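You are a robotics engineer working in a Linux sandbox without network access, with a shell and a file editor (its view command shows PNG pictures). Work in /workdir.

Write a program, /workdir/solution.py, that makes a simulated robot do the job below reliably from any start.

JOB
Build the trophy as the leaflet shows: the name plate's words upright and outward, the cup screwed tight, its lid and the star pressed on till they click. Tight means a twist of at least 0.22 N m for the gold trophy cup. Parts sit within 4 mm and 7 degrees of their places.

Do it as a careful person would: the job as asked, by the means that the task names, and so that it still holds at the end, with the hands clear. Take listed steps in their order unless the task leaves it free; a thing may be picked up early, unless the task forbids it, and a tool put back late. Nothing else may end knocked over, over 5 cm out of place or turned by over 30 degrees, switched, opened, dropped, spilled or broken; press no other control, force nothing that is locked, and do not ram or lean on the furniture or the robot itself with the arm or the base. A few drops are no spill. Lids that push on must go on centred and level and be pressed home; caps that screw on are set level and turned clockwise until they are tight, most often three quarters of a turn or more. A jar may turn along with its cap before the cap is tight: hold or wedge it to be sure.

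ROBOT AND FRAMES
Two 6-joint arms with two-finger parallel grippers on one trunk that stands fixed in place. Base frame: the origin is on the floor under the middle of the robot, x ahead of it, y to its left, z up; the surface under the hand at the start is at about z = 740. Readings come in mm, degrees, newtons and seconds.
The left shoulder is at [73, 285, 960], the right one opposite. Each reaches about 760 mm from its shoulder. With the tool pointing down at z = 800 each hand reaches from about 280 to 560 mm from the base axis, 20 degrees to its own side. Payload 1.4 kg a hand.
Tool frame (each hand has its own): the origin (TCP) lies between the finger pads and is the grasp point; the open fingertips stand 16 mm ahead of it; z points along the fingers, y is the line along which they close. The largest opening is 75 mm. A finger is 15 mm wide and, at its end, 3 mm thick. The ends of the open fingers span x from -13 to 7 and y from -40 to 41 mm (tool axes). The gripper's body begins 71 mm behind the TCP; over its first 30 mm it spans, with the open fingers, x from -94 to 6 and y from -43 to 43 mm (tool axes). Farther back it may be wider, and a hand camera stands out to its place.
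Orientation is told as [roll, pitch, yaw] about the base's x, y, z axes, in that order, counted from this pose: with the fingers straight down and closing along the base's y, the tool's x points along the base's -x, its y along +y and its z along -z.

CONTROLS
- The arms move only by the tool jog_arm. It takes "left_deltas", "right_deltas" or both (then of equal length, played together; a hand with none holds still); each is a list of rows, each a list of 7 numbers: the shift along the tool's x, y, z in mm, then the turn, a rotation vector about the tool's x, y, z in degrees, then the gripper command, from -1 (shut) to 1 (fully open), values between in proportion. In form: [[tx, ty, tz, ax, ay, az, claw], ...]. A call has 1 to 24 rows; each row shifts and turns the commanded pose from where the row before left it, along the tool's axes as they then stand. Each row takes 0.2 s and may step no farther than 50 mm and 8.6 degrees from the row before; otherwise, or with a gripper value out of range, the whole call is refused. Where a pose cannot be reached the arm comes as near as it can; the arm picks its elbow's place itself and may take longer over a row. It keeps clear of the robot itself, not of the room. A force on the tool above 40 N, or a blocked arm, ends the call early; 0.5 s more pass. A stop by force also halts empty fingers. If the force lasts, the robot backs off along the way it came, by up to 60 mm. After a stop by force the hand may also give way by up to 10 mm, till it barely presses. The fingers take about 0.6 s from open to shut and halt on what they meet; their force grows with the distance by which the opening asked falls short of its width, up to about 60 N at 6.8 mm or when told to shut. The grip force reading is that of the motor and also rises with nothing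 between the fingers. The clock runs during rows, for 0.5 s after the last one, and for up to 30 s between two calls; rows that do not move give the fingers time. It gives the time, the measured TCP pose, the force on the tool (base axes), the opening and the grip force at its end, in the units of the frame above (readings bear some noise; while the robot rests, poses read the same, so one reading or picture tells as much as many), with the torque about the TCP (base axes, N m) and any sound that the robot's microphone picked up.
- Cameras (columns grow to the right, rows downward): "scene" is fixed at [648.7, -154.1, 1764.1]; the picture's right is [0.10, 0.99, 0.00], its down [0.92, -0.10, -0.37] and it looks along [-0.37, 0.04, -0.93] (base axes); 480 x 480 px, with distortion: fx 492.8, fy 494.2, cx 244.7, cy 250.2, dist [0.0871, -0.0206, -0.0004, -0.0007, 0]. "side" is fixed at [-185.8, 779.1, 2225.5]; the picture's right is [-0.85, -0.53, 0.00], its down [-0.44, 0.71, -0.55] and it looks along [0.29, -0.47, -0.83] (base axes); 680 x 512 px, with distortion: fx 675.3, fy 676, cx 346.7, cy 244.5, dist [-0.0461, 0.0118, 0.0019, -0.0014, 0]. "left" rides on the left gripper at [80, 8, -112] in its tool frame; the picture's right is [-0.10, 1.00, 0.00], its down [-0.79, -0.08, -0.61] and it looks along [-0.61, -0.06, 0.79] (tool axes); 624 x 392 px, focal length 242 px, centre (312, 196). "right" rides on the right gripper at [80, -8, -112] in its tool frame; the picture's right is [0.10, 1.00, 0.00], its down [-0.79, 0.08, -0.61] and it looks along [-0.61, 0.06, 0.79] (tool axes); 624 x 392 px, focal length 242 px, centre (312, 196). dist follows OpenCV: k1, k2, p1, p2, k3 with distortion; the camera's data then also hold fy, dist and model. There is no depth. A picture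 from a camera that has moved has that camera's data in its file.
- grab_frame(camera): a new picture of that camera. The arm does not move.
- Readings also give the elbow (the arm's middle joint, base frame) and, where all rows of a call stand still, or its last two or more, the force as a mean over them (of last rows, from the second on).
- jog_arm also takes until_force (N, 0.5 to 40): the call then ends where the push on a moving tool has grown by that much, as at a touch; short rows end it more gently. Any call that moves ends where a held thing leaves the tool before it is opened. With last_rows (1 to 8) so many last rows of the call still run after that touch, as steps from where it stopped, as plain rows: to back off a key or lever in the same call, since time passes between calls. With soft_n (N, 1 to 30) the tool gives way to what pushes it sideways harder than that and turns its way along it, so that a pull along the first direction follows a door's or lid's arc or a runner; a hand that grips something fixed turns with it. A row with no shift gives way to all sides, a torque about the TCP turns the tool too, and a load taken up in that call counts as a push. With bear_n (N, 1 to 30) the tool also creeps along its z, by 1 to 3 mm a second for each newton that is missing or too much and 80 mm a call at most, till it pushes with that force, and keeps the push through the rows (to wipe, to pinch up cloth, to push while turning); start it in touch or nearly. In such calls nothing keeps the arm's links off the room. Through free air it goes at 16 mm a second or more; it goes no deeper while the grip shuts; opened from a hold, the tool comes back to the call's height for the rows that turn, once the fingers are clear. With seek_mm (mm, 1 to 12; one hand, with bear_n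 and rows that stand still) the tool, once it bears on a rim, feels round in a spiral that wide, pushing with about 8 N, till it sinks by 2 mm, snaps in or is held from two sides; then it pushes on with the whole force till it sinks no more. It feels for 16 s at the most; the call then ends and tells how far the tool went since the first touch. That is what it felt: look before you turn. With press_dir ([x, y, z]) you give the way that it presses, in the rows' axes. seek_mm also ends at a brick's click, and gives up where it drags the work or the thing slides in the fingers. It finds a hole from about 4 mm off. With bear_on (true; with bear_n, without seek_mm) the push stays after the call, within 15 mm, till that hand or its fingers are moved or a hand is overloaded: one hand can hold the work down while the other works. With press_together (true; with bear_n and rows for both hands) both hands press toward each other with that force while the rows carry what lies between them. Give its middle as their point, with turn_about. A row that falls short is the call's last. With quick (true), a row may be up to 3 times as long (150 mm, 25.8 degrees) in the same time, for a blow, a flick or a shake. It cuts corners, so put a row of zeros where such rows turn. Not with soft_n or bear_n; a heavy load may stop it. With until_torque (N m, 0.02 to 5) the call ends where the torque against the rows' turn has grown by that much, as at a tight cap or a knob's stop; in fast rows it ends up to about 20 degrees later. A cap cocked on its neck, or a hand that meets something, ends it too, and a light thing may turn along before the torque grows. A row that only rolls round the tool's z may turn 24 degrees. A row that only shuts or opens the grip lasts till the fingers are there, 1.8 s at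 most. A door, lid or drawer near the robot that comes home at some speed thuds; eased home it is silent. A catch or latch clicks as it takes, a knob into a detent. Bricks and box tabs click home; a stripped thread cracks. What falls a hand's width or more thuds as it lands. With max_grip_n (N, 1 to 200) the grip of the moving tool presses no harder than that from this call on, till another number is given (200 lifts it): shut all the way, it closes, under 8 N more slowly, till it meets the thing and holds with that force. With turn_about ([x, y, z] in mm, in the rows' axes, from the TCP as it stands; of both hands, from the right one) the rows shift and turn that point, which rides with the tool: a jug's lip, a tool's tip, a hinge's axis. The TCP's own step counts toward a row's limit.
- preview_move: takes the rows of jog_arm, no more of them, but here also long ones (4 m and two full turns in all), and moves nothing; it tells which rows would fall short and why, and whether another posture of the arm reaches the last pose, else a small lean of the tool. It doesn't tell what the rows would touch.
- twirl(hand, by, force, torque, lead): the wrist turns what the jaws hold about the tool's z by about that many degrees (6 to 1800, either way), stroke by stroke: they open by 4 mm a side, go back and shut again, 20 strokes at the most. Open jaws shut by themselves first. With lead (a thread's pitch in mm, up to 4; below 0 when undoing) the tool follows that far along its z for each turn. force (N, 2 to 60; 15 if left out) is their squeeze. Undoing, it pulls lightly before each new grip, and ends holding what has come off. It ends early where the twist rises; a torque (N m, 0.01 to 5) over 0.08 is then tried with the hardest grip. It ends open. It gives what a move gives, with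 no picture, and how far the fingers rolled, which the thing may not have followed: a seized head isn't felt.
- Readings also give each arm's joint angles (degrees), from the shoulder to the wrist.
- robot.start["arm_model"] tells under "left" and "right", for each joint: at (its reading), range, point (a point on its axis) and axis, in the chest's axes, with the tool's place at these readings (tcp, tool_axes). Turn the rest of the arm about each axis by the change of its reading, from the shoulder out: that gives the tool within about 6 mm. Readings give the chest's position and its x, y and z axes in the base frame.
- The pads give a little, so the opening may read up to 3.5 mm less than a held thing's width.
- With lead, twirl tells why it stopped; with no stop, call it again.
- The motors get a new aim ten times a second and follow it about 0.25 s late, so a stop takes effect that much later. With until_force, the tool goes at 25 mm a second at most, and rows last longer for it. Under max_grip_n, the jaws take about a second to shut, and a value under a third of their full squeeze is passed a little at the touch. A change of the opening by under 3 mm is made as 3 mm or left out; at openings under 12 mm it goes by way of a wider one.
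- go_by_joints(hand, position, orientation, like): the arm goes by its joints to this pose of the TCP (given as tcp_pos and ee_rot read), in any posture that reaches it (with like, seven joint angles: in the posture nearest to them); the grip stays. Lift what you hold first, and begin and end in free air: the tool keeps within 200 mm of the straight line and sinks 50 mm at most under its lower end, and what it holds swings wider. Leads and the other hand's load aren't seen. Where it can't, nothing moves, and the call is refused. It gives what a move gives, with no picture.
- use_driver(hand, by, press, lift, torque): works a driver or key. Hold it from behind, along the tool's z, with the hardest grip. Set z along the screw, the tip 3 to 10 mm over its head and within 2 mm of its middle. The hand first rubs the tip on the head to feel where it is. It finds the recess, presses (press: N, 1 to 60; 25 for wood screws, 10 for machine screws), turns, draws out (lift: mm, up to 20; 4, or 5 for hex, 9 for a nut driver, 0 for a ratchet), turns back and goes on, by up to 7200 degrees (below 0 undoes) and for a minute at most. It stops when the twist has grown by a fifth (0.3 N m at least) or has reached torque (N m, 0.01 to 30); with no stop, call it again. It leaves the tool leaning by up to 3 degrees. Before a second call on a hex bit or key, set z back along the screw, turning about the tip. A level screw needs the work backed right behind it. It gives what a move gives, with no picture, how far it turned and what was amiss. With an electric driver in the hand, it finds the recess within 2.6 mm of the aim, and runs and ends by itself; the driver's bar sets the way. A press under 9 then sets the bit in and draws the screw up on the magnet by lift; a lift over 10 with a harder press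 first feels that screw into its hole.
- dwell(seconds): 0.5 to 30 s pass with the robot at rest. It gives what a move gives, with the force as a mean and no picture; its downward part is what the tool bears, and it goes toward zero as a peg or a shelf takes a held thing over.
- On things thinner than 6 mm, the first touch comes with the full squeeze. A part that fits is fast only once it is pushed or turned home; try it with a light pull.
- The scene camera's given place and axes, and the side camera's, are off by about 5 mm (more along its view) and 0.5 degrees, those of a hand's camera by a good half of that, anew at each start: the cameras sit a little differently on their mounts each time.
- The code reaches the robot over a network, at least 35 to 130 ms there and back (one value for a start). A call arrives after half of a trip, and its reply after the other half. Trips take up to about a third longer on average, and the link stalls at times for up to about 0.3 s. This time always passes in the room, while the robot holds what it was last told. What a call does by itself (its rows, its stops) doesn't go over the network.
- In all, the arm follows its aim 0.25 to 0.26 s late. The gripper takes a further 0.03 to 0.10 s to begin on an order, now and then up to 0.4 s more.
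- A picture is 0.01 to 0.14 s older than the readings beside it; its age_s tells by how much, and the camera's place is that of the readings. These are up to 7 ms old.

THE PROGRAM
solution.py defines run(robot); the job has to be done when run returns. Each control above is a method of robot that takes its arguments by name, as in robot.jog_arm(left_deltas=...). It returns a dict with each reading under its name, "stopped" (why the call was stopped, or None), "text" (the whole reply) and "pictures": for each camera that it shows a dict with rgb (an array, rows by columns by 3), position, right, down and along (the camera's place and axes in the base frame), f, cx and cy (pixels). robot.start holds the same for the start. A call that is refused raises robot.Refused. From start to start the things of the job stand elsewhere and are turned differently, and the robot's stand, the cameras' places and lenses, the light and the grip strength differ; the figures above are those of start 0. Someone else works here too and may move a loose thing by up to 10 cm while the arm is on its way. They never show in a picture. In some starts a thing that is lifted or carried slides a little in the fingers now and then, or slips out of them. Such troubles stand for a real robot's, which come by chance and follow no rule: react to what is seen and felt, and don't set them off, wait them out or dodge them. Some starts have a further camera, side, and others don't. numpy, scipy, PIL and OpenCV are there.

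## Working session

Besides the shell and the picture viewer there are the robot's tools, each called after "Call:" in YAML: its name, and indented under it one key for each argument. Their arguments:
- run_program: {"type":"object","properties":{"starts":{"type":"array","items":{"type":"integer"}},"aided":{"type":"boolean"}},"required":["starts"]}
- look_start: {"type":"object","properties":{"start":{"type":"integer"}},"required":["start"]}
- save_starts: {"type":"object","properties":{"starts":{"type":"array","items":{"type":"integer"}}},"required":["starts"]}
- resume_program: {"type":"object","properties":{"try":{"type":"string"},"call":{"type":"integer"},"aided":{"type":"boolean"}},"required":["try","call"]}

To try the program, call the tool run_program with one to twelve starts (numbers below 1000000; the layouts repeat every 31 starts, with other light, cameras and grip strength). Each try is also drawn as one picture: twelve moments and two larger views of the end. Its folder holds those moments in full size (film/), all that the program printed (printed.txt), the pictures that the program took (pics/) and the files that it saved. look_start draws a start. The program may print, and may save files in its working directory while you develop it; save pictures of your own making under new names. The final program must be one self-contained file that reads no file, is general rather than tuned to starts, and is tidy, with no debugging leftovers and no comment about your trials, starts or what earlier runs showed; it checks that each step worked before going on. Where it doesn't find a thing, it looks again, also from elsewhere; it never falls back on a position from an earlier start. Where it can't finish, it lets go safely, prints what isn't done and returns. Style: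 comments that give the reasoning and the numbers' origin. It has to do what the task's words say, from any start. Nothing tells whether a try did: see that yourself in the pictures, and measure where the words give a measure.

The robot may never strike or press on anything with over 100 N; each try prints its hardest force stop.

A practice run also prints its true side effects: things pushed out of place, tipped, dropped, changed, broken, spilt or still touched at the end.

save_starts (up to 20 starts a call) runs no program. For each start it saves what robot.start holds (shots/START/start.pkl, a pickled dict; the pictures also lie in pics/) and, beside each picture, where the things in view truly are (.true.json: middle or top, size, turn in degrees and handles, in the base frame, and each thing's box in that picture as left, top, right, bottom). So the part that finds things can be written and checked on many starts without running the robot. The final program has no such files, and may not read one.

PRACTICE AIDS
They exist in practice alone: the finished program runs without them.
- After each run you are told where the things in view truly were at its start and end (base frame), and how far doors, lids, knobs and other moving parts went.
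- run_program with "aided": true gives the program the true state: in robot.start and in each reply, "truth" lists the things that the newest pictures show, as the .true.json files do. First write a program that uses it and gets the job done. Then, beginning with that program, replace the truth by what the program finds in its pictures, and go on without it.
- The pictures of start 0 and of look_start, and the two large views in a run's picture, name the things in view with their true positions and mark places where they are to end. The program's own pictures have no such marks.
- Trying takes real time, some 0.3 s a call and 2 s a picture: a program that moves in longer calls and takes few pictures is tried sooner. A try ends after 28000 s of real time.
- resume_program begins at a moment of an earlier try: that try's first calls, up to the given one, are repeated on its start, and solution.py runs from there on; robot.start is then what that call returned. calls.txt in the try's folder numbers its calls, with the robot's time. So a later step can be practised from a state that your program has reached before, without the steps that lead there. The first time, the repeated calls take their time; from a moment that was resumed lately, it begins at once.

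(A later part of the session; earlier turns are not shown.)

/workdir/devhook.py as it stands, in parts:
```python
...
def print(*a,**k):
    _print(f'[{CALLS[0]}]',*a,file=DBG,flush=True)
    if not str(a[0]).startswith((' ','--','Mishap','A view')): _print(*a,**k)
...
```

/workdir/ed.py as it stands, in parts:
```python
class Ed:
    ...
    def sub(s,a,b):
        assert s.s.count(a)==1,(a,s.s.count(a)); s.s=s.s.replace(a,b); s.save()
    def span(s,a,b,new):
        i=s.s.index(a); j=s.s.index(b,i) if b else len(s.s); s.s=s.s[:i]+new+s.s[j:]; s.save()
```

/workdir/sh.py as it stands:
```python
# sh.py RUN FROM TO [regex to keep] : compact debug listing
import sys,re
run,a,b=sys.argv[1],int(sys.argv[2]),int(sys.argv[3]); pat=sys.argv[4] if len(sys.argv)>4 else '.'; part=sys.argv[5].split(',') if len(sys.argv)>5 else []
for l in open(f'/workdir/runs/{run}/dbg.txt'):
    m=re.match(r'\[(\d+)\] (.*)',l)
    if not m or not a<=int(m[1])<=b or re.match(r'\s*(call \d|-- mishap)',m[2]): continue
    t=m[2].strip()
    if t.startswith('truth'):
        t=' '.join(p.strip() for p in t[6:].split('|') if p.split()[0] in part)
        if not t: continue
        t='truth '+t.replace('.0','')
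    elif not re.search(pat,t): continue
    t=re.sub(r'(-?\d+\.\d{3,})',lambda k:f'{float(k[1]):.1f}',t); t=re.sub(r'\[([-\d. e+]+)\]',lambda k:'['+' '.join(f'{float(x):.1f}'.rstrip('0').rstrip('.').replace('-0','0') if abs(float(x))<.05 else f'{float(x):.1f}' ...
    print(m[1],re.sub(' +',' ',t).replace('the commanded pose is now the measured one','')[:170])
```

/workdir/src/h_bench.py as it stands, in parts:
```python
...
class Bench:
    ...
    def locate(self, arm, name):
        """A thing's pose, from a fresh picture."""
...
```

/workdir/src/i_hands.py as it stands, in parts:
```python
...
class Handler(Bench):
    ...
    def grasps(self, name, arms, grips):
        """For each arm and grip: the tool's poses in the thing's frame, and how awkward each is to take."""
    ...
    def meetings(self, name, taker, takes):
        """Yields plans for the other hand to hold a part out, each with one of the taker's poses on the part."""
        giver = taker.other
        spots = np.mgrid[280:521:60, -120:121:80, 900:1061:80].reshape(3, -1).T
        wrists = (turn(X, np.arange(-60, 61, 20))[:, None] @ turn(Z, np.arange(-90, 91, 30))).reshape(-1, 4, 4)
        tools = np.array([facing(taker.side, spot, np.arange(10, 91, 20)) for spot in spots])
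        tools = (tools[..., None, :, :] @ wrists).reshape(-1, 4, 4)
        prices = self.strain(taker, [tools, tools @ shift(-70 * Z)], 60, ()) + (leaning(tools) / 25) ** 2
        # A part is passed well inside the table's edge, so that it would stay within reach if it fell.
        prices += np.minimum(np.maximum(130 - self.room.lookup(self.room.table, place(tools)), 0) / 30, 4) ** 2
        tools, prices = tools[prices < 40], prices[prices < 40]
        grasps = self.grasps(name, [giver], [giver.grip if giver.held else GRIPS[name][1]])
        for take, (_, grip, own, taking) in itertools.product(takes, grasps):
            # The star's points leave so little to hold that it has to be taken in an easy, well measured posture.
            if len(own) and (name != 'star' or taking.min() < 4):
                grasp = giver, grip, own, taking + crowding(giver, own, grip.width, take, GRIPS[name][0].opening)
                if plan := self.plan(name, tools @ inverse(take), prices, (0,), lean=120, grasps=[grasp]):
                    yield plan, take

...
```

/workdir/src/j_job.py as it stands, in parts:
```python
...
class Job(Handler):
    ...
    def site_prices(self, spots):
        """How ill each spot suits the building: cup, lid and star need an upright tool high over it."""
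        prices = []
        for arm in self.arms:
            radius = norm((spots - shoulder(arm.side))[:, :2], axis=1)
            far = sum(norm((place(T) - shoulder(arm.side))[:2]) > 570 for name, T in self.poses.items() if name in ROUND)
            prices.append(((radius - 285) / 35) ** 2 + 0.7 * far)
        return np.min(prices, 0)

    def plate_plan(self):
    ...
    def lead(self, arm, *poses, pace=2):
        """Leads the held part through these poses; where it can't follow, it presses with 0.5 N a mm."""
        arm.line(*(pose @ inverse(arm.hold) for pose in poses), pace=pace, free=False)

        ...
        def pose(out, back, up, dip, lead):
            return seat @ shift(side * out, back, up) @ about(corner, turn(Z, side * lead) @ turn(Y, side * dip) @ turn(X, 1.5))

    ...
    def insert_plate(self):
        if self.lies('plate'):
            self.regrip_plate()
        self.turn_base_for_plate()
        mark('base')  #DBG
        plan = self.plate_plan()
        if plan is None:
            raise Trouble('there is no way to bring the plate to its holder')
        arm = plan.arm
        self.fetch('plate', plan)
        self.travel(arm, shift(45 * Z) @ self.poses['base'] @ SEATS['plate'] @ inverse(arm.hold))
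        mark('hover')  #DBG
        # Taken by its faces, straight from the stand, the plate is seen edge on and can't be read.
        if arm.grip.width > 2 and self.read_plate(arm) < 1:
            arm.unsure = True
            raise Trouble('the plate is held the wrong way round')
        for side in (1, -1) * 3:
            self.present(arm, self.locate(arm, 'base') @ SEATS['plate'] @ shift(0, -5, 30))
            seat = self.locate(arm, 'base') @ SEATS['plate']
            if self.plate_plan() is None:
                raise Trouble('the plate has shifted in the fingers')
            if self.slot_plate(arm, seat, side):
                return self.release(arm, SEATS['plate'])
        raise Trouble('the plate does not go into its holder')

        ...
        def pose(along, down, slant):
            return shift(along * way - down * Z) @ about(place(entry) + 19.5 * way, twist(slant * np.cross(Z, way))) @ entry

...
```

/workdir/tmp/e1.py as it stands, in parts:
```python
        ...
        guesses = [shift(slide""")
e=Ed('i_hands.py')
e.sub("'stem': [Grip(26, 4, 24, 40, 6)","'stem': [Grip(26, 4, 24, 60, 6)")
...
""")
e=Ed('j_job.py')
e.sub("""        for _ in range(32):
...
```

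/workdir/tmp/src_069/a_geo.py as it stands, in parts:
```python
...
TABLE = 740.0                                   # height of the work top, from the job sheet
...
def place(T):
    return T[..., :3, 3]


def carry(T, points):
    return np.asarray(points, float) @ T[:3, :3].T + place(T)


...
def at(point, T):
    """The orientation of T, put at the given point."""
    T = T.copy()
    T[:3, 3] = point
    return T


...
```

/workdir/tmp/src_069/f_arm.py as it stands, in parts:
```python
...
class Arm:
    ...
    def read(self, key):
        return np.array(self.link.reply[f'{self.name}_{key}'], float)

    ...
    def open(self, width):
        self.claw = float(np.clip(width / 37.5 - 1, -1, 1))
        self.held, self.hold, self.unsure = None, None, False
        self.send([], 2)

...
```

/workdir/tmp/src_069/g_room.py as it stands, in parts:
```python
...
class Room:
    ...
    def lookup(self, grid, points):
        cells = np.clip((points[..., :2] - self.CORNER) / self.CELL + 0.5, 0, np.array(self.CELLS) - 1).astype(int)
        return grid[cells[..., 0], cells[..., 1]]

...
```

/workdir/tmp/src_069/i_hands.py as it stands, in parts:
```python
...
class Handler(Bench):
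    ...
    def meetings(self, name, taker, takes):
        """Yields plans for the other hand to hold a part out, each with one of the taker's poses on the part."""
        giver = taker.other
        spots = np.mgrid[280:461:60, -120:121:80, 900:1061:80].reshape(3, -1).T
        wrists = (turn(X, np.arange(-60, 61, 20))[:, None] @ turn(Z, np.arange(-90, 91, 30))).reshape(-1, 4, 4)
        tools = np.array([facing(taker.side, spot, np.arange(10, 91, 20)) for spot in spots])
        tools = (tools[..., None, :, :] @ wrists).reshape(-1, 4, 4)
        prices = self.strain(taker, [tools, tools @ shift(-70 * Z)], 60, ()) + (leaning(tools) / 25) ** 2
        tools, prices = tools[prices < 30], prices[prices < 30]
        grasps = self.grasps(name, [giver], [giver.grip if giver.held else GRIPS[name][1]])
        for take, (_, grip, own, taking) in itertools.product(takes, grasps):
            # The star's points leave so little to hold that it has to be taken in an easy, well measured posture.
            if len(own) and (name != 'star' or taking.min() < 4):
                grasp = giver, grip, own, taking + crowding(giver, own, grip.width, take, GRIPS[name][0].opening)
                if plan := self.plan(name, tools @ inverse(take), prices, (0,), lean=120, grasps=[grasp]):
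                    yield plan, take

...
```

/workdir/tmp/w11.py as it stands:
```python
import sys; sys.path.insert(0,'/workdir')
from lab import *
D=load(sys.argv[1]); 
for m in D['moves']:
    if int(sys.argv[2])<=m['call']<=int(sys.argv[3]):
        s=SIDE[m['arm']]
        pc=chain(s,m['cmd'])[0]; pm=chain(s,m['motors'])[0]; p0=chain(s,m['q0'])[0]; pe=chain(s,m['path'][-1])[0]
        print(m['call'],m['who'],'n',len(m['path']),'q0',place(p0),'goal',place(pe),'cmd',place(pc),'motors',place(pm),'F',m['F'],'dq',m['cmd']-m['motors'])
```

View /workdir/tmp/o.png

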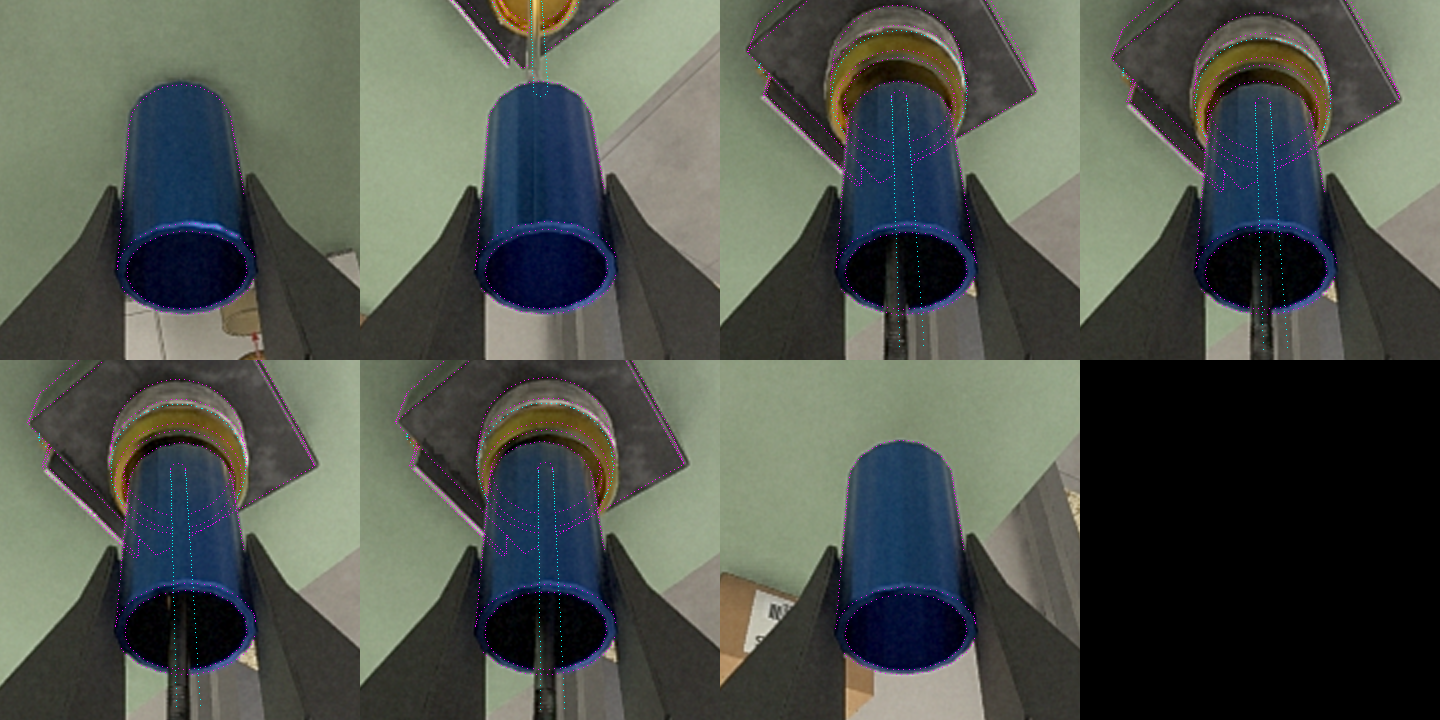

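```bash
cd /workdir && for d in runs/070_* runs/065_*; do echo -n "$d: "; python sh.py $(basename $d) 0 2000 'dipped|wall|down |seated column' | sed -E 's/^[0-9]+ //; s/\] \[[^]]*\]/]/' | tr '\n' ' ' | cut -c1-330; echo; done; python tmp/w11.py 070_start14 343 349 | cut -c1-200
```

```text
runs/070_start14: dipped [6 -3.3 3.6] wall [1.8 0 3.1] down [-0.1 -0.1 0.7] dipped [-3.9 6.6 2.4] wall [-1 3.4 2.7] down [-0.1 4 0.5] dipped [6.2 -2.3 3.5] wall [1.9 1.3 3.9] down [2.4 1 1.3] dipped [-3.8 6.5 3] wall [-1.8 4.2 3.2] down [-2.2 6 1.6] dipped [6 -2.2 3.2] wall [4.6 -0.2 3.3] down [4.2 1.6 1.2] dipped [-3.8 6 2.3] wall [-2.7 4.2 2.4]

runs/070_start16: dipped [-4.5 -6 1.9] wall [-1.7 -1.2 0.6] down [0.5 1.3 -6.3] seated column 0.7 0.67 65 0.62 [0.7 0.7 0.1] 

runs/070_start17: dipped [1.5 -6.6 0.9] wall [-1.6 0.4 -2.1] down [0.8 -0.2 -7.1] seated column 0.59 0.54 68 0.59 [-0.4 0.9 0.9] 

runs/070_start18: dipped [3.5 -5.7 -0.3] wall [-2.3 1.9 -1.3] down [-1.8 0.5 -7.8] seated column 0.65 0.64 62 0.61 [-0.3 -1 0.7] 

runs/070_start19: dipped [-2.9 -5.3 0.5] wall [1.2 1.4 0.3] down [-0.5 1.5 -7] seated column 0.77 0.74 83 0.71 [-1.1 -0.8 0.2] 

runs/070_start2: dipped [4.3 -3.9 0.1] wall [-1.9 0.9 -1.9] down [-0.3 1.6 -8.2] seated column 0.61 0.57 80 0.63 [-0.3 0 1.9] 

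runs/070_start20: dipped [5.2 -4 2.6] wall [2.3 -1.1 2.5] down [3 -2.1 2.1] dipped [-4.3 5.1 0] wall [0.5 -1.5 -1.2] down [0.4 -0.8 -7.9] seated column 0.71 0.69 60 0.64 [-0.6 1.3 1.4] 

runs/070_start21: dipped [1.9 -7.6 0] wall [-1.2 1.4 -0.1] down [-1.2 -0.4 -7.5] seated column 0.83 0.81 96 0.75 [0.4 -0.3 1.3] 

runs/070_start3: dipped [1 -6 1.6] wall [-0.3 2 -0.3] down [-0.3 1 -7] seated column 0.81 0.78 69 0.68 [-1 -0.4 2] 

runs/070_start4: dipped [4.1 -5.7 1.9] wall [-1.7 0.2 -0.3] down [-1.9 -0.1 -6.1] seated column 0.79 0.79 53 0.65 [1 -0.6 0.1] 

runs/065_start1: dipped [5.9 -4 3.8] wall [4 -0.9 3.7] down [3.8 0 1.6] dipped [-5.2 4.5 2.1] wall [-0.8 -1.1 -1] down [-1.1 -1.2 -5.9] seated column 0.78 0.75 52 0.67 [-0.7 0.1 -0.4] 

runs/065_start10: dipped [-0.6 -5.8 0.9] wall [-0.3 2 -1.2] down [-1.6 1.7 -6.8] seated column 0.8 0.79 78 0.71 [0.4 -0.9 0.3] 

runs/065_start11: dipped [2.9 -6.2 2.3] wall [-2.6 0.9 -1.6] down [-1.1 1.5 -6.5] seated column 0.78 0.78 66 0.68 [-0.4 -0.5 1.6] 

runs/065_start2: dipped [6 -3.6 1.1] wall [-0.9 2 -0.1] down [-1.9 0.8 -6.8] seated column 0.62 0.55 80 0.64 [-0.7 0.4 0.8] 

runs/065_start3: dipped [0.6 -6.2 1] wall [0.2 1.8 0.7] down [-0.3 1.4 -6.8] seated column 0.84 0.81 72 0.69 [-0.9 -0.3 1.9] 

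runs/065_start4: dipped [4 -5.9 3.1] wall [-1.5 -0.1 -0.1] down [-1.5 0 -4.7] seated column 0.8 0.79 48 0.69 [0.7 0.1 3.1] 

runs/065_start5: dipped [4 -5.1 1.3] wall [-2.2 1.6 -0.6] down [-0.4 0.8 -7.2] seated column 0.82 0.79 67 0.7 [-0.5 -0.3 0.8] 

runs/065_start6: dipped [-2.7 -6.1 1.1] wall [0.6 0.8 -1.1] down [-0.6 -0.1 -7.2] seated column 0.84 0.82 63 0.72 [-0.4 0.3 0.5] 

runs/065_start8: dipped [3.9 -6.2 0.7] wall [-1.6 0.4 -1.3] down [-0.8 0 -7.1] seated column 0.8 0.81 65 0.68 [-0.1 -0.5 1.3] 

runs/065_start9: dipped [-3 -6.2 1.4] wall [0.3 1.8 -1.3] down [-0.1 0.6 -6.9] seated column 0.79 0.76 91 0.71 [-0.8 -0.1 1.4] 

343 line n 2 q0 [252.08 527.32 869.5 ] goal [250.97 528.3  863.92] cmd [250.77 529.58 864.56] motors [250.7 527.3 864.4] F [-0.3 -0.9 -0.5] dq [-0.33  0.35 -0.44  0.1  -0.3  -0.51]
344 nudge n 1 q0 [251.05 527.02 864.46] goal [251.11 528.37 864.37] cmd [252.16 531.92 866.18] motors [251.3 527.6 864.3] F [ 0.2 -1.5  0.1] dq [-0.18 -0.28 -0.15 -0.59  0.12 -0.66]
345 nudge n 1 q0 [251.06 527.83 864.38] goal [250.81 528.09 864.33] cmd [251.21 529.44 866.03] motors [251.1 527.7 864.3] F [-0.1  0.2 -0.5] dq [-0.07 -0.2  -0.21  0.06  0.09 -0.34]
346 line n 4 q0 [250.7  527.99 864.22] goal [250.96 528.3  857.4 ] cmd [248.76 528.91 854.01] motors [251.6 530.  861.8] F [0.4 0.  6.2] dq [-0.26  0.88  0.91 -1.12  0.23  0.4 ]
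347 line n 6 q0 [252.05 529.67 861.88] goal [243.38 536.22 856.84] cmd [243.41 538.56 855.45] motors [246.5 534.  861.2] F [ 0.  -0.6  2.6] dq [-0.56  1.19 -0.08 -0.8   0.62 -0.47]
348 line n 12 q0 [246.87 533.73 861.26] goal [251.84 527.55 849.38] cmd [251.35 526.52 845.95] motors [252.1 526.6 859.3] F [-2.6 -1.  11.3] dq [ 0.46  2.    1.02 -2.31  1.15  0.55]
349 line n 2 q0 [251.74 526.87 859.21] goal [252.57 526.8  868.01] cmd [254.64 529.15 875.18] motors [252.9 524.7 867.6] F [-0.4  1.8 -0.4] dq [ 0.05 -1.09 -0.56  0.13  0.63  0.07]
```

```bash
cd /workdir && cat > tmp/e2.py <<'EOF'
from ed import Ed
e=Ed('i_hands.py')
e.span("        # A part is passed well inside","        grasps = self.grasps(name, [giver]","""        tools, prices = tools[prices < 30], prices[prices < 30]
        # A part is passed low and well inside the table's edge: if it fell, it might bounce about as far as it had dropped.
        margins = self.room.lookup(self.room.table, place(tools))
        prices += np.clip((tools[:, 2, 3] - TABLE - 30 - margins) / 40, 0, 4) ** 2
""")
e=Ed('j_job.py')
e.sub("""        for side in (1, -1) * 3:
            self.lead(arm, at([*entry[:2, 3], TABLE + rim + 10], entry), pace=8)
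            entry = at(carry(self.locate(arm, 'base'), rim * Z), entry)
""","""        for side, aside in zip((1, -1) * 4, (0, 0, 2, -2, -2, 2, 4, -4)):
            self.lead(arm, at([*entry[:2, 3], TABLE + rim + 10], entry), pace=8)
            entry = at(carry(self.locate(arm, 'base'), rim * Z) + aside * np.cross(arm.pose[:3, 1], Z), entry)
""")
e.sub("""        return np.min(prices, 0)
""","""        # The arms were measured over the parts, and are less true far out to the sides.
        return np.min(prices, 0) + (np.maximum(abs(spots[:, 1]) - 380, 0) / 80) ** 2
""")
EOF
PYTHONPATH=. python tmp/e2.py; python3 - <<'EOF'
import glob,re
out=[]
for f in sorted(glob.glob('runs/0[5-7]*/dbg.txt')):
    t=open(f).read()
    if 'ALL DONE' in t:
        l=[x for x in t.split('\n') if 'truth' in x][-1]
        y=dict((m[0],(float(m[1]),m[2])) for m in re.findall(r'(\w+) \[[^\]]+\] y(-?\d+) t(\w+)',l))
        if 'star' in y: out.append(((y['star'][0]-y['base'][0]+90)%180-90,y['star'][1],y['plate'][1],y['lid'][1]))
print(sorted(o[0] for o in out)); print(set(o[1:] for o in out))
EOF
```

```text
[-3.0, -2.0, -2.0, -1.0, -1.0, -1.0, -1.0, -1.0, -1.0, -1.0, 0.0, 0.0, 0.0, 0.0, 0.0, 0.0, 0.0, 0.0, 0.0, 1.0, 1.0, 1.0, 1.0, 1.0, 1.0, 1.0, 1.0, 1.0, 1.0, 1.0, 1.0, 2.0, 2.0, 2.0, 2.0, 2.0, 2.0, 2.0, 3.0, 4.0]
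{('0', '0', '0'), ('0', '3', '0'), ('0', '2', '0'), ('0', '1', '0')}
```

```bash
cd /workdir && cat src/e_find.py; python build.py final; awk 'length>120{print FILENAME":"NR": "length}' solution.py | wc -l; head -20 solution.py; wc solution.py
```

```text
# ---------------------------------------------------------------------------------------------
# Finding things on the table, and measuring the arms' errors by them.
# ---------------------------------------------------------------------------------------------

KIT = ('base', 'rack', 'drum', 'dish', 'column', 'top', 'stem', 'cup', 'lid', 'star')
ROUND = KIT[2:-1]
STANDING = (10, 10, 10, 0.02, 0.02, 0.02)       # spreads for View.fit: a round part on the table
TURNED = (10, 10, 10, 0.02, 0.02, 10)           # the same for a thing whose heading shows
SYMMETRY = {'base': 4, 'rack': 2, 'stand': 2, 'plate': 2, 'star': 5}      # headings with nearly the same outline


def merit(view, model, fit):
    """0 to 1: how well edges and colours together bear a fit out."""
    return np.sqrt(fit.support * view.likeness(model.moved(fit.pose)))


def sightings(view, name, model, fallen=False):
    """Tries the thing on every patch of its colour; if it may have fallen, also toppled. Returns (merit, pose) pairs."""
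    # The first piece is a thing's body; a half-built trophy is best told by its blue column.
    body = Model(model.pieces[0], *(pair for pair in model.pieces[1:] if pair[0].colour == BLUE))
    rests = [(1, resting(name))] + [(0.9, rest) for rest in toppled(name) if fallen]
    # A patch may run into a neighbour's, the robot's shelf or a deep shadow, so patches are also cut at their necks.
    blobs = [blob for neck in (0, 6, 12, 20) for blob in view.blobs([body.pieces[-1][0].colour], neck)]
    blobs = [(middle, area, axis) for k, (middle, area, axis) in enumerate(blobs)
             if not any(norm(middle - other) < 0.1 * area ** 0.5 and size < 1.3 * area for other, size, _ in blobs[:k])]
    tries = [(odds * score, T) for blob in blobs for odds, rest in rests
             for score, T in match(view, name, model, body, rest, *blob)]
    found = []
    for score, T in sorted(tries, key=lambda pair: -pair[0]):
        if all(norm(carry(T, model.middle) - carry(other, model.middle)) > 25 for _, other in found):
            found.append((score, T))
    return found


def match(view, name, model, body, rest, middle, area, long_axis):
    """Yields merit and pose of the thing resting on one patch of colour, unless it is quite unlike it."""
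    body = body.moved(rest)
    patch = Model(body.pieces[-1])
    spot = view.on_level(middle, TABLE + patch.middle[2]) - patch.middle * Z
    folds = SYMMETRY.get(name, 1 if abs(rest[2, 2]) > 0.99 else 2)
    yaws = np.arange(0, 360 / SYMMETRY.get(name, 1), 12) if folds > 1 else [0]
    if SYMMETRY.get(name) == 2:
        yaws = [heading(np.subtract(*view.on_level([middle + long_axis, middle], TABLE)))]
    guesses = [shift(spot) @ turn(Z, yaw) for yaw in yaws]
    outline = cv2.convexHull(view.pixels(carry(guesses[0], patch.points)).astype(np.float32))
    if norm(spot - place(view.pose)) > 1600 or not 0.3 < area / max(cv2.contourArea(outline), 1) < 1.8:
        return
    guess = max(guesses, key=lambda T: view.likeness(body.moved(T)))
    if view.likeness(body.moved(guess)) < 0.35:
        return
    if folds == 1:
        fit = view.fit(model, guess @ rest, STANDING, 7)
    else:
        rough = view.fit(body, guess, TURNED, 7).pose
        fits = [view.fit(model, rough @ turn(Z, 360 * k / folds) @ rest, TURNED) for k in range(folds)]
        fit = max(fits, key=lambda fit: merit(view, model, fit))
    yield merit(view, model, fit), on_table(view, model, fit.pose, rest)


def on_table(view, model, T, rest):
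    """Slides a fitted pose along the line of sight till the thing rests on the table."""
    way = carry(T, model.middle) - place(view.pose)
    return shift(way * (TABLE + rest[2, 3] - T[2, 3]) / way[2]) @ T


def identify(seen, taken=()):
    """The pose of each thing, by vote over its sightings (name: list). No two share a spot, nor one of those taken."""
    names, spots, votes = list(seen), list(taken), []
    for name in names:
        for score, T in seen[name]:
            middle = carry(T, MODELS[name].middle)[:2]
            k = next((k for k, spot in enumerate(spots) if norm(spot - middle) < 25), len(spots))
            if score > 0.5 and k >= len(taken):
                spots += [middle] * (k == len(spots))
                votes.append((name, k, score ** 4, T))
    tally = np.zeros((len(names), len(spots)))
    for name, k, weight, _ in votes:
        tally[names.index(name), k] += weight
    poses = {}
    for row, k in zip(*linear_sum_assignment(-tally)):
        own = [(weight, T) for name, spot, weight, T in votes if (name, spot) == (names[row], k)]
        if tally[row, k] > 0.4:
            poses[names[row]] = max((T for _, T in own), key=lambda T: sum(
                weight * np.exp(-norm(place(T) - place(U)) / 5 - norm(rotvec(T @ inverse(U))) / 10) for weight, U in own))
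    return poses


class Rig:
    """Where an arm's tool and camera truly are, given the joint angles that it reads.

    The errors are six joint offsets, a shift of the shoulder, a shift of the tool and a turn of
    the camera. Their spreads follow the job sheet: 2 to 6 degrees, mostly in the wrist.
    """

    SPREAD = np.r_[1.5, 1.5, 1.5, 5, 3, 3, [15] * 3, [0.5] * 3, [0.3] * 3]
    SAG = np.array([0, 0.4, 0.3, 0.9, 2.4, 0]) / 300    # degrees per mm of the hand's lever, measured

    def __init__(self, side):
        self.side, self.mount, self.errors = side, MOUNTS[side], np.zeros(len(self.SPREAD))

    def sag(self, q):
        tool, places, axes = chain(self.side, q)
        weight_at = place(tool @ shift(-44, 0, -90))
        return self.SAG * (np.cross(axes, weight_at[..., None, :] - places) @ -Z)

    def tool(self, q, errors=None):
        e = self.errors if errors is None else errors
        return shift(e[6:9]) @ chain(self.side, q + e[:6] + self.sag(q))[0] @ shift(e[9:12])

    def joints(self, T):
        e = self.errors
        q = solve_joints(self.side, shift(-e[6:9]) @ T @ shift(-e[9:12])) - e[:6]
        return q - self.sag(q - self.sag(q))

    def camera(self, q, errors=None):
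        e = self.errors if errors is None else errors
        return self.tool(q, e) @ twist(e[12:]) @ self.mount

    def measure_mount(self, views):
        """The open fingers show where the camera sits (about 3 mm and 0.3 degrees off its drawing)."""
        views = [view.posed(MOUNTS[self.side]) for view in views]
        for view in views:
            view.cover = PALM
        poses = np.array([view.fit(fingers(75), np.eye(4), [3] * 3 + [0.3] * 3, 14).pose for view in views])
        self.mount = inverse(shift(np.median(place(poses), 0)) @ twist(np.median(rotvec(poses), 0))) @ MOUNTS[self.side]


def adjust(rigs, marks, spread, pictures, tolerance):
    """One robust step of bundle adjustment on the rigs' errors and the marks' places.

    marks: (present places, expected places); spread: of the expected ones, per axis.
    pictures: (rig, joint angles, [(mark's index, its place in the camera frame, covariance)]).
    Each picture is also allowed its own 1 mm and 0.15 degrees, for sag and play in the joints.
    """
    places, expected = marks
    n = len(Rig.SPREAD)
    state = np.concatenate([rig.errors for rig in rigs] + [(places - expected).ravel()])
    H = np.diag(1 / np.concatenate([Rig.SPREAD] * len(rigs) + [spread] * len(places)) ** 2.0)
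    g = -H @ state
    for rig, q, seen in pictures:
        if not seen:
            continue
        index, points, covariances = (np.array(column) for column in zip(*seen))
        C, first = rig.camera(q), n * rigs.index(rig)
        world = carry(C, points)
        misfit = world - places[index]
        J = np.zeros((len(seen), 3, len(state)))
        for k, nudge in enumerate(np.eye(n) * 0.01):
            J[:, :, first + k] = (carry(rig.camera(q, rig.errors + nudge), points) - world) / 0.01
        play = np.vstack([np.c_[np.eye(3), np.radians(0.15) * np.cross(np.eye(3), p - place(C))] for p in world])
        S = play @ play.T
        for k, covariance in enumerate(C[:3, :3] @ covariances @ C[:3, :3].T):
            rows = slice(3 * k, 3 * k + 3)
            J[k, :, n * len(rigs) + 3 * index[k]:][:, :3] = -np.eye(3)
            distance = misfit[k] @ np.linalg.solve(covariance + tolerance ** 2 * np.eye(3), misfit[k])
            S[rows, rows] += covariance * (1 + distance) ** 2
        J = J.reshape(-1, len(state))
        weighted = np.linalg.solve(S, J).T
        H, g = H + weighted @ J, g - weighted @ misfit.ravel()
    step = np.linalg.solve(H, g)
    for k, rig in enumerate(rigs):
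        rig.errors = rig.errors + step[n * k:n * k + n]
    places += step[n * len(rigs):].reshape(-1, 3)


def small_blobs(view):
    """Middles (pixels) of the patches that have the size of a part, from the stem to the base."""
    found = []
    for middle, area, _ in view.blobs([GREY, GOLD, RED, BLUE]):
        distance = norm(view.on_level(middle, TABLE) - place(view.pose))
        if 300 < area * (distance / view.f) ** 2 < 20000 and distance < 1600:
            found.append(middle)
    return np.reshape(found, (-1, 2))


def align_roughly(rig, views, marks):
    """Brings a hand's pictures into line with the marks that the fixed camera has found."""
    pairs = [(view, small_blobs(view)) for view in views]
    pairs = [(view, view.posed(np.eye(4)).rays(blobs)) for view, blobs in pairs if len(blobs)]
    wrists = np.mgrid[-10:10.1:2, -8:8.1:2, -8:8.1:2].reshape(3, -1).T
    score = np.zeros(len(wrists))
    for view, rays in pairs:
        C = inverse(rig.camera(view.reading + np.c_[0 * wrists, wrists]))
        ways = marks @ C[:, :3, :3].transpose(0, 2, 1) + place(C)[:, None]
        cosines = (ways / norm(ways, axis=2, keepdims=True) @ rays.T).max(1)
        score += np.exp((cosines - 1) / np.radians(2.5) ** 2).sum(1)
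    rig.errors[3:6] += wrists[score.argmax()]
    places = marks.copy()
    for tolerance in (20, 20, 15, 10, 7, 5, 5):
        pictures = []
        for view, rays in pairs:
            ways = carry(inverse(rig.camera(view.reading)), places)
            nearest = (ways / norm(ways, axis=1, keepdims=True) @ rays.T).argmax(0)
            pictures.append((rig, view.reading, [(k, ray * norm(ways[k]), 16 * np.eye(3) + 1e5 * np.outer(ray, ray))
                                                 for k, ray in zip(nearest, rays)]))
        adjust([rig], (places, marks), [6, 6, 10], pictures, tolerance)


def calibrate(surveys, poses):
    """Refines the rigs and the things' poses by the edges in all pictures; surveys: {rig: views}."""
    names = list(poses)
    expected = np.array([carry(poses[name], MODELS[name].middle) for name in names])
    places = expected.copy()
    for reach in (8, 3):
        pictures, turns = [], {name: [0.0] for name in names}
        for rig, views in surveys.items():
            for view in views:
                view, seen = view.posed(rig.camera(view.reading)), []
                for k, name in enumerate(names):
                    model, R = MODELS[name], view.pose[:3, :3]
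                    others = sum((MODELS[other].moved(poses[other]) for other in names if other != name and
                                  norm(place(poses[other]) - places[k]) < 150), Model())
                    fit = view.fit(model, poses[name], TURNED if name in SYMMETRY else STANDING, reach, others)
                    if merit(view, model, fit) > 0.55:
                        point = carry(inverse(view.pose) @ fit.pose, model.middle)
                        # Blur may make a small thing look a few percent larger or smaller: nearer or farther.
                        covariance = R.T @ np.linalg.inv(fit.information[:3, :3] + 1e-4 * np.eye(3)) @ R
                        seen.append((k, point, covariance + 0.04 ** 2 * np.outer(point, point) + 0.1 * np.eye(3)))
                        turns[name].append(rotvec(fit.pose @ inverse(poses[name]))[2])
                pictures.append((rig, view.reading, seen))
        for tolerance in (6, 3, 2, 2):
            adjust(list(surveys), (places, expected), [50, 50, 0.3], pictures, tolerance)
        for k, name in enumerate(names):
            T = turn(Z, np.median(turns[name])) @ poses[name]
            poses[name] = shift((places[k] - carry(T, MODELS[name].middle)) * [1, 1, 0]) @ T
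    return pictures
43
import copy
import itertools
from collections import namedtuple
from functools import cached_property

import cv2
import numpy as np
from scipy.optimize import linear_sum_assignment
from scipy.spatial.distance import cdist
from scipy.spatial.transform import Rotation

# ---------------------------------------------------------------------------------------------
# Geometry. Poses are 4 x 4 matrices; lengths are in mm, angles in degrees.
# ---------------------------------------------------------------------------------------------

TABLE = 740.0                                   # height of the work top, from the job sheet
X, Y, Z = np.eye(3)
DOWN = np.diag([-1.0, 1.0, -1.0, 1.0])          # the tool's axes at roll = pitch = yaw = 0
norm = np.linalg.norm

  2314  15519 122943 solution.py
```

```bash
cd /workdir && for f in src/*.py; do awk -v f=$(basename $f) 'length>120 && !/#DBG$/{print f":"NR": "$0}' $f; done
```

```text
d_view.py:86:                 found.append((np.array([m['m10'], m['m01']]) / m['m00'], area, np.array([np.cos(slope), np.sin(slope)])))
e_find.py:20:     """Tries the thing on every patch of its colour; if it may have fallen, also toppled. Returns (merit, pose) pairs."""
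e_find.py:86:                 weight * np.exp(-norm(place(T) - place(U)) / 5 - norm(rotvec(T @ inverse(U))) / 10) for weight, U in own))
f_arm.py:81:             poses = chain(self.side, np.linspace(a, b, int(max(norm(place(step)) / 42, norm(rotvec(step)) / 7.5)) + 2))[0]
g_room.py:62:         # Walls may stand anywhere round the table but between it and the robot; what stands within its outline is lower.
g_room.py:74:         self.walls, self.boards, self.table = (distance(blocked) for blocked in (behind & ~within | (free == 0), behind & within, table == 0))
g_room.py:112:         """Distance from the robot's shelf and shoulders, both where they are and where its controller keeps off them."""
g_room.py:121:         stations = [(radius, z, tilt) for z, tilt in ((880, 0), (880, 30), (960, 10), (1020, 20), (1100, 35), (1180, 50))
g_room.py:132:         ways += [[*first, *way[:-1], *last[::-1], goal] for way in ways for first, last in ((up, ()), ((), down), (up, down))]
g_room.py:139:         for way in sorted(ways, key=lambda way: norm(np.diff([start, *way], axis=0) * [2, 1, 1, 0.6, 0.6, 0.3], axis=1).sum()):
g_room.py:144:             needed = np.minimum(25, np.minimum(gaps[0] + 0.15 * travelled, gaps[-1] + 0.15 * (travelled[-1] - travelled)) - 4)
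h_bench.py:63:             posts[name] = [(*middle, norm(carry(pose, MODELS[name].points)[:, :2] - middle, axis=1).max(), self.top(name))]
h_bench.py:166:                 if name in doubtful and not any(other is arm and abs(bearing - earlier) < 25 for other, earlier in done):
h_bench.py:189:                 known = sum((self.model(name).moved(T) for name, T in self.poses.items() if name not in doubtful), Model())
h_bench.py:196:                                  [carry(T, MODELS[name].middle)[:2] for name, T in self.poses.items() if name not in doubtful])
h_bench.py:242:         return support > 0.5 and merit(view, model, fit) > 0.2 and abs(place(inverse(base @ seat) @ fit.pose)[2] - 1) < 4
h_bench.py:303:                 self.note(name, at([*fit.pose[:2, 3], guess[2, 3]], turn(Z, rotvec(fit.pose @ inverse(guess))[2]) @ guess))
h_bench.py:314:             found = max((view.fit(stack, base, (10, 10, 1.5, 0.15, 0.15, 0.02), reach) for reach in (10, 25)), key=lambda fit: fit.support)
h_bench.py:322:                                         np.exp(-(wrap(headings - heading(fit.pose[:3, 0])) / 4) ** 2) for fit in fits], 0))
h_bench.py:340:             fit = max((view.fit(head, pose, (3, 3, 1, 0.15, 0.15, 0.02), reach) for reach in (0, 9)), key=lambda fit: fit.support)
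i_hands.py:18:     def __init__(self, height, ahead, width, squeeze, floor, spins=ANY_WAY, leans=np.arange(0, 360, 5), frame=np.eye(4), price=0):
i_hands.py:32:         return shift(np.maximum((frame[2, 3] + self.floor if standing else TABLE - 1.5) - lowest, 0)[:, None] * Z) @ tools
i_hands.py:48: GRIPS = {'base': [*(Grip(125, 0, 6, 60, floor) for floor in (62, 134, 163)), Grip(214, 2, 55.2, 60, 180, leans=[-15, 0, 15])],
i_hands.py:49:          'plate': [Grip(33, 9, 62, 50, 27, [90], np.arange(40, 65, 5)), Grip(33, 14, 62, 50, 0, [90, 270], np.r_[75:106:5, 255:286:5]),
i_hands.py:104:             cost[able] = (np.maximum(14 - spare, 0) / 5) ** 2 + ((q[0, :, 4] - 90) / 30) ** 2 + (q[0, :, 5] / 80) ** 2 + \
i_hands.py:139:             least = np.where((leans <= lean + 1) & (spans < 545), np.reshape(prices, (-1, 1)) + taking + (leans / 25) ** 2, np.inf)
i_hands.py:221:             target = shift(*carry(target, MODELS[name].middle)[:2], TABLE) @ turn(Z, heading(target[:3, 2]) + 90) @ STAR_LYING
i_hands.py:230:         spare = np.minimum(self.room.gap(spots, skip), 3 * (self.room.lookup(self.room.table, spots) - radius) + radius) - radius
i_hands.py:277:         # A part is passed low and well inside the table's edge: if it fell, it might bounce about as far as it had dropped.
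i_hands.py:335:             words = self.read_plate(self.hand_over('plate', [arm.other for arm in self.arms if arm.held] or self.arms, flip))
i_hands.py:364:         over = self.top('base') if norm((place(arm.pose) - place(self.poses.get('base', DOWN)))[:2]) < 60 else TABLE + ROD_TIP
i_hands.py:371:         """After a mishap: finds out afresh where everything is. If it isn't the first, the part is found or taken anew."""
j_job.py:26:             far = sum(norm((place(T) - shoulder(arm.side))[:2]) > 570 for name, T in self.poses.items() if name in ROUND)
j_job.py:63:         if plan and plan.cost < (8 if plan.arm.held else 5 + plan.grip.price) and norm(place(plan.target) - shoulder(plan.arm.side)) < 560:
j_job.py:100:             return seat @ shift(side * out, back, up) @ about(corner, turn(Z, side * lead) @ turn(Y, side * dip) @ turn(X, 1.5))
j_job.py:120:         self.lead(arm, pose(-2.5, face + 1.5, 21, 6, 2), pose(-2.5, face + 1.5, 14.5, 6, 2), pose(5, face + 1.5, 14.5, 6, 2))
j_job.py:125:         self.lead(arm, pose(end + 1, face + 1, 14.5, 6, 2), pose(end + 1, face + 1, 14.5, 6, -2), pose(end, face + 1, 8, 2, -1.5))
j_job.py:159:         """Lets go of the held part on the trophy, and checks that it has come to that seat, if need be from all sides."""
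j_job.py:239:             grasps = self.grasps(name, [arm for arm in self.arms if arm is near or self.radius(arm) < 430], GRIPS[name][:1])
j_job.py:271:         self.lower(arm, entry, min(ROD_TIP - SEATS[name][2, 3], (carry(inverse(tool), place(entry))[2] + 63) / -tool[2, 2]))
j_job.py:275:         """Dips the column's lower edge on that side into the dish, whose round wall centres it. Tells whether it went in.
j_job.py:283:             return shift(along * way - down * Z) @ about(place(entry) + 19.5 * way, twist(slant * np.cross(Z, way))) @ entry
j_job.py:326:                 best = max(best, ((3 - cost[span]).sum(), arm, inverse(cup) @ tools[span]), key=lambda option: option[0])
```

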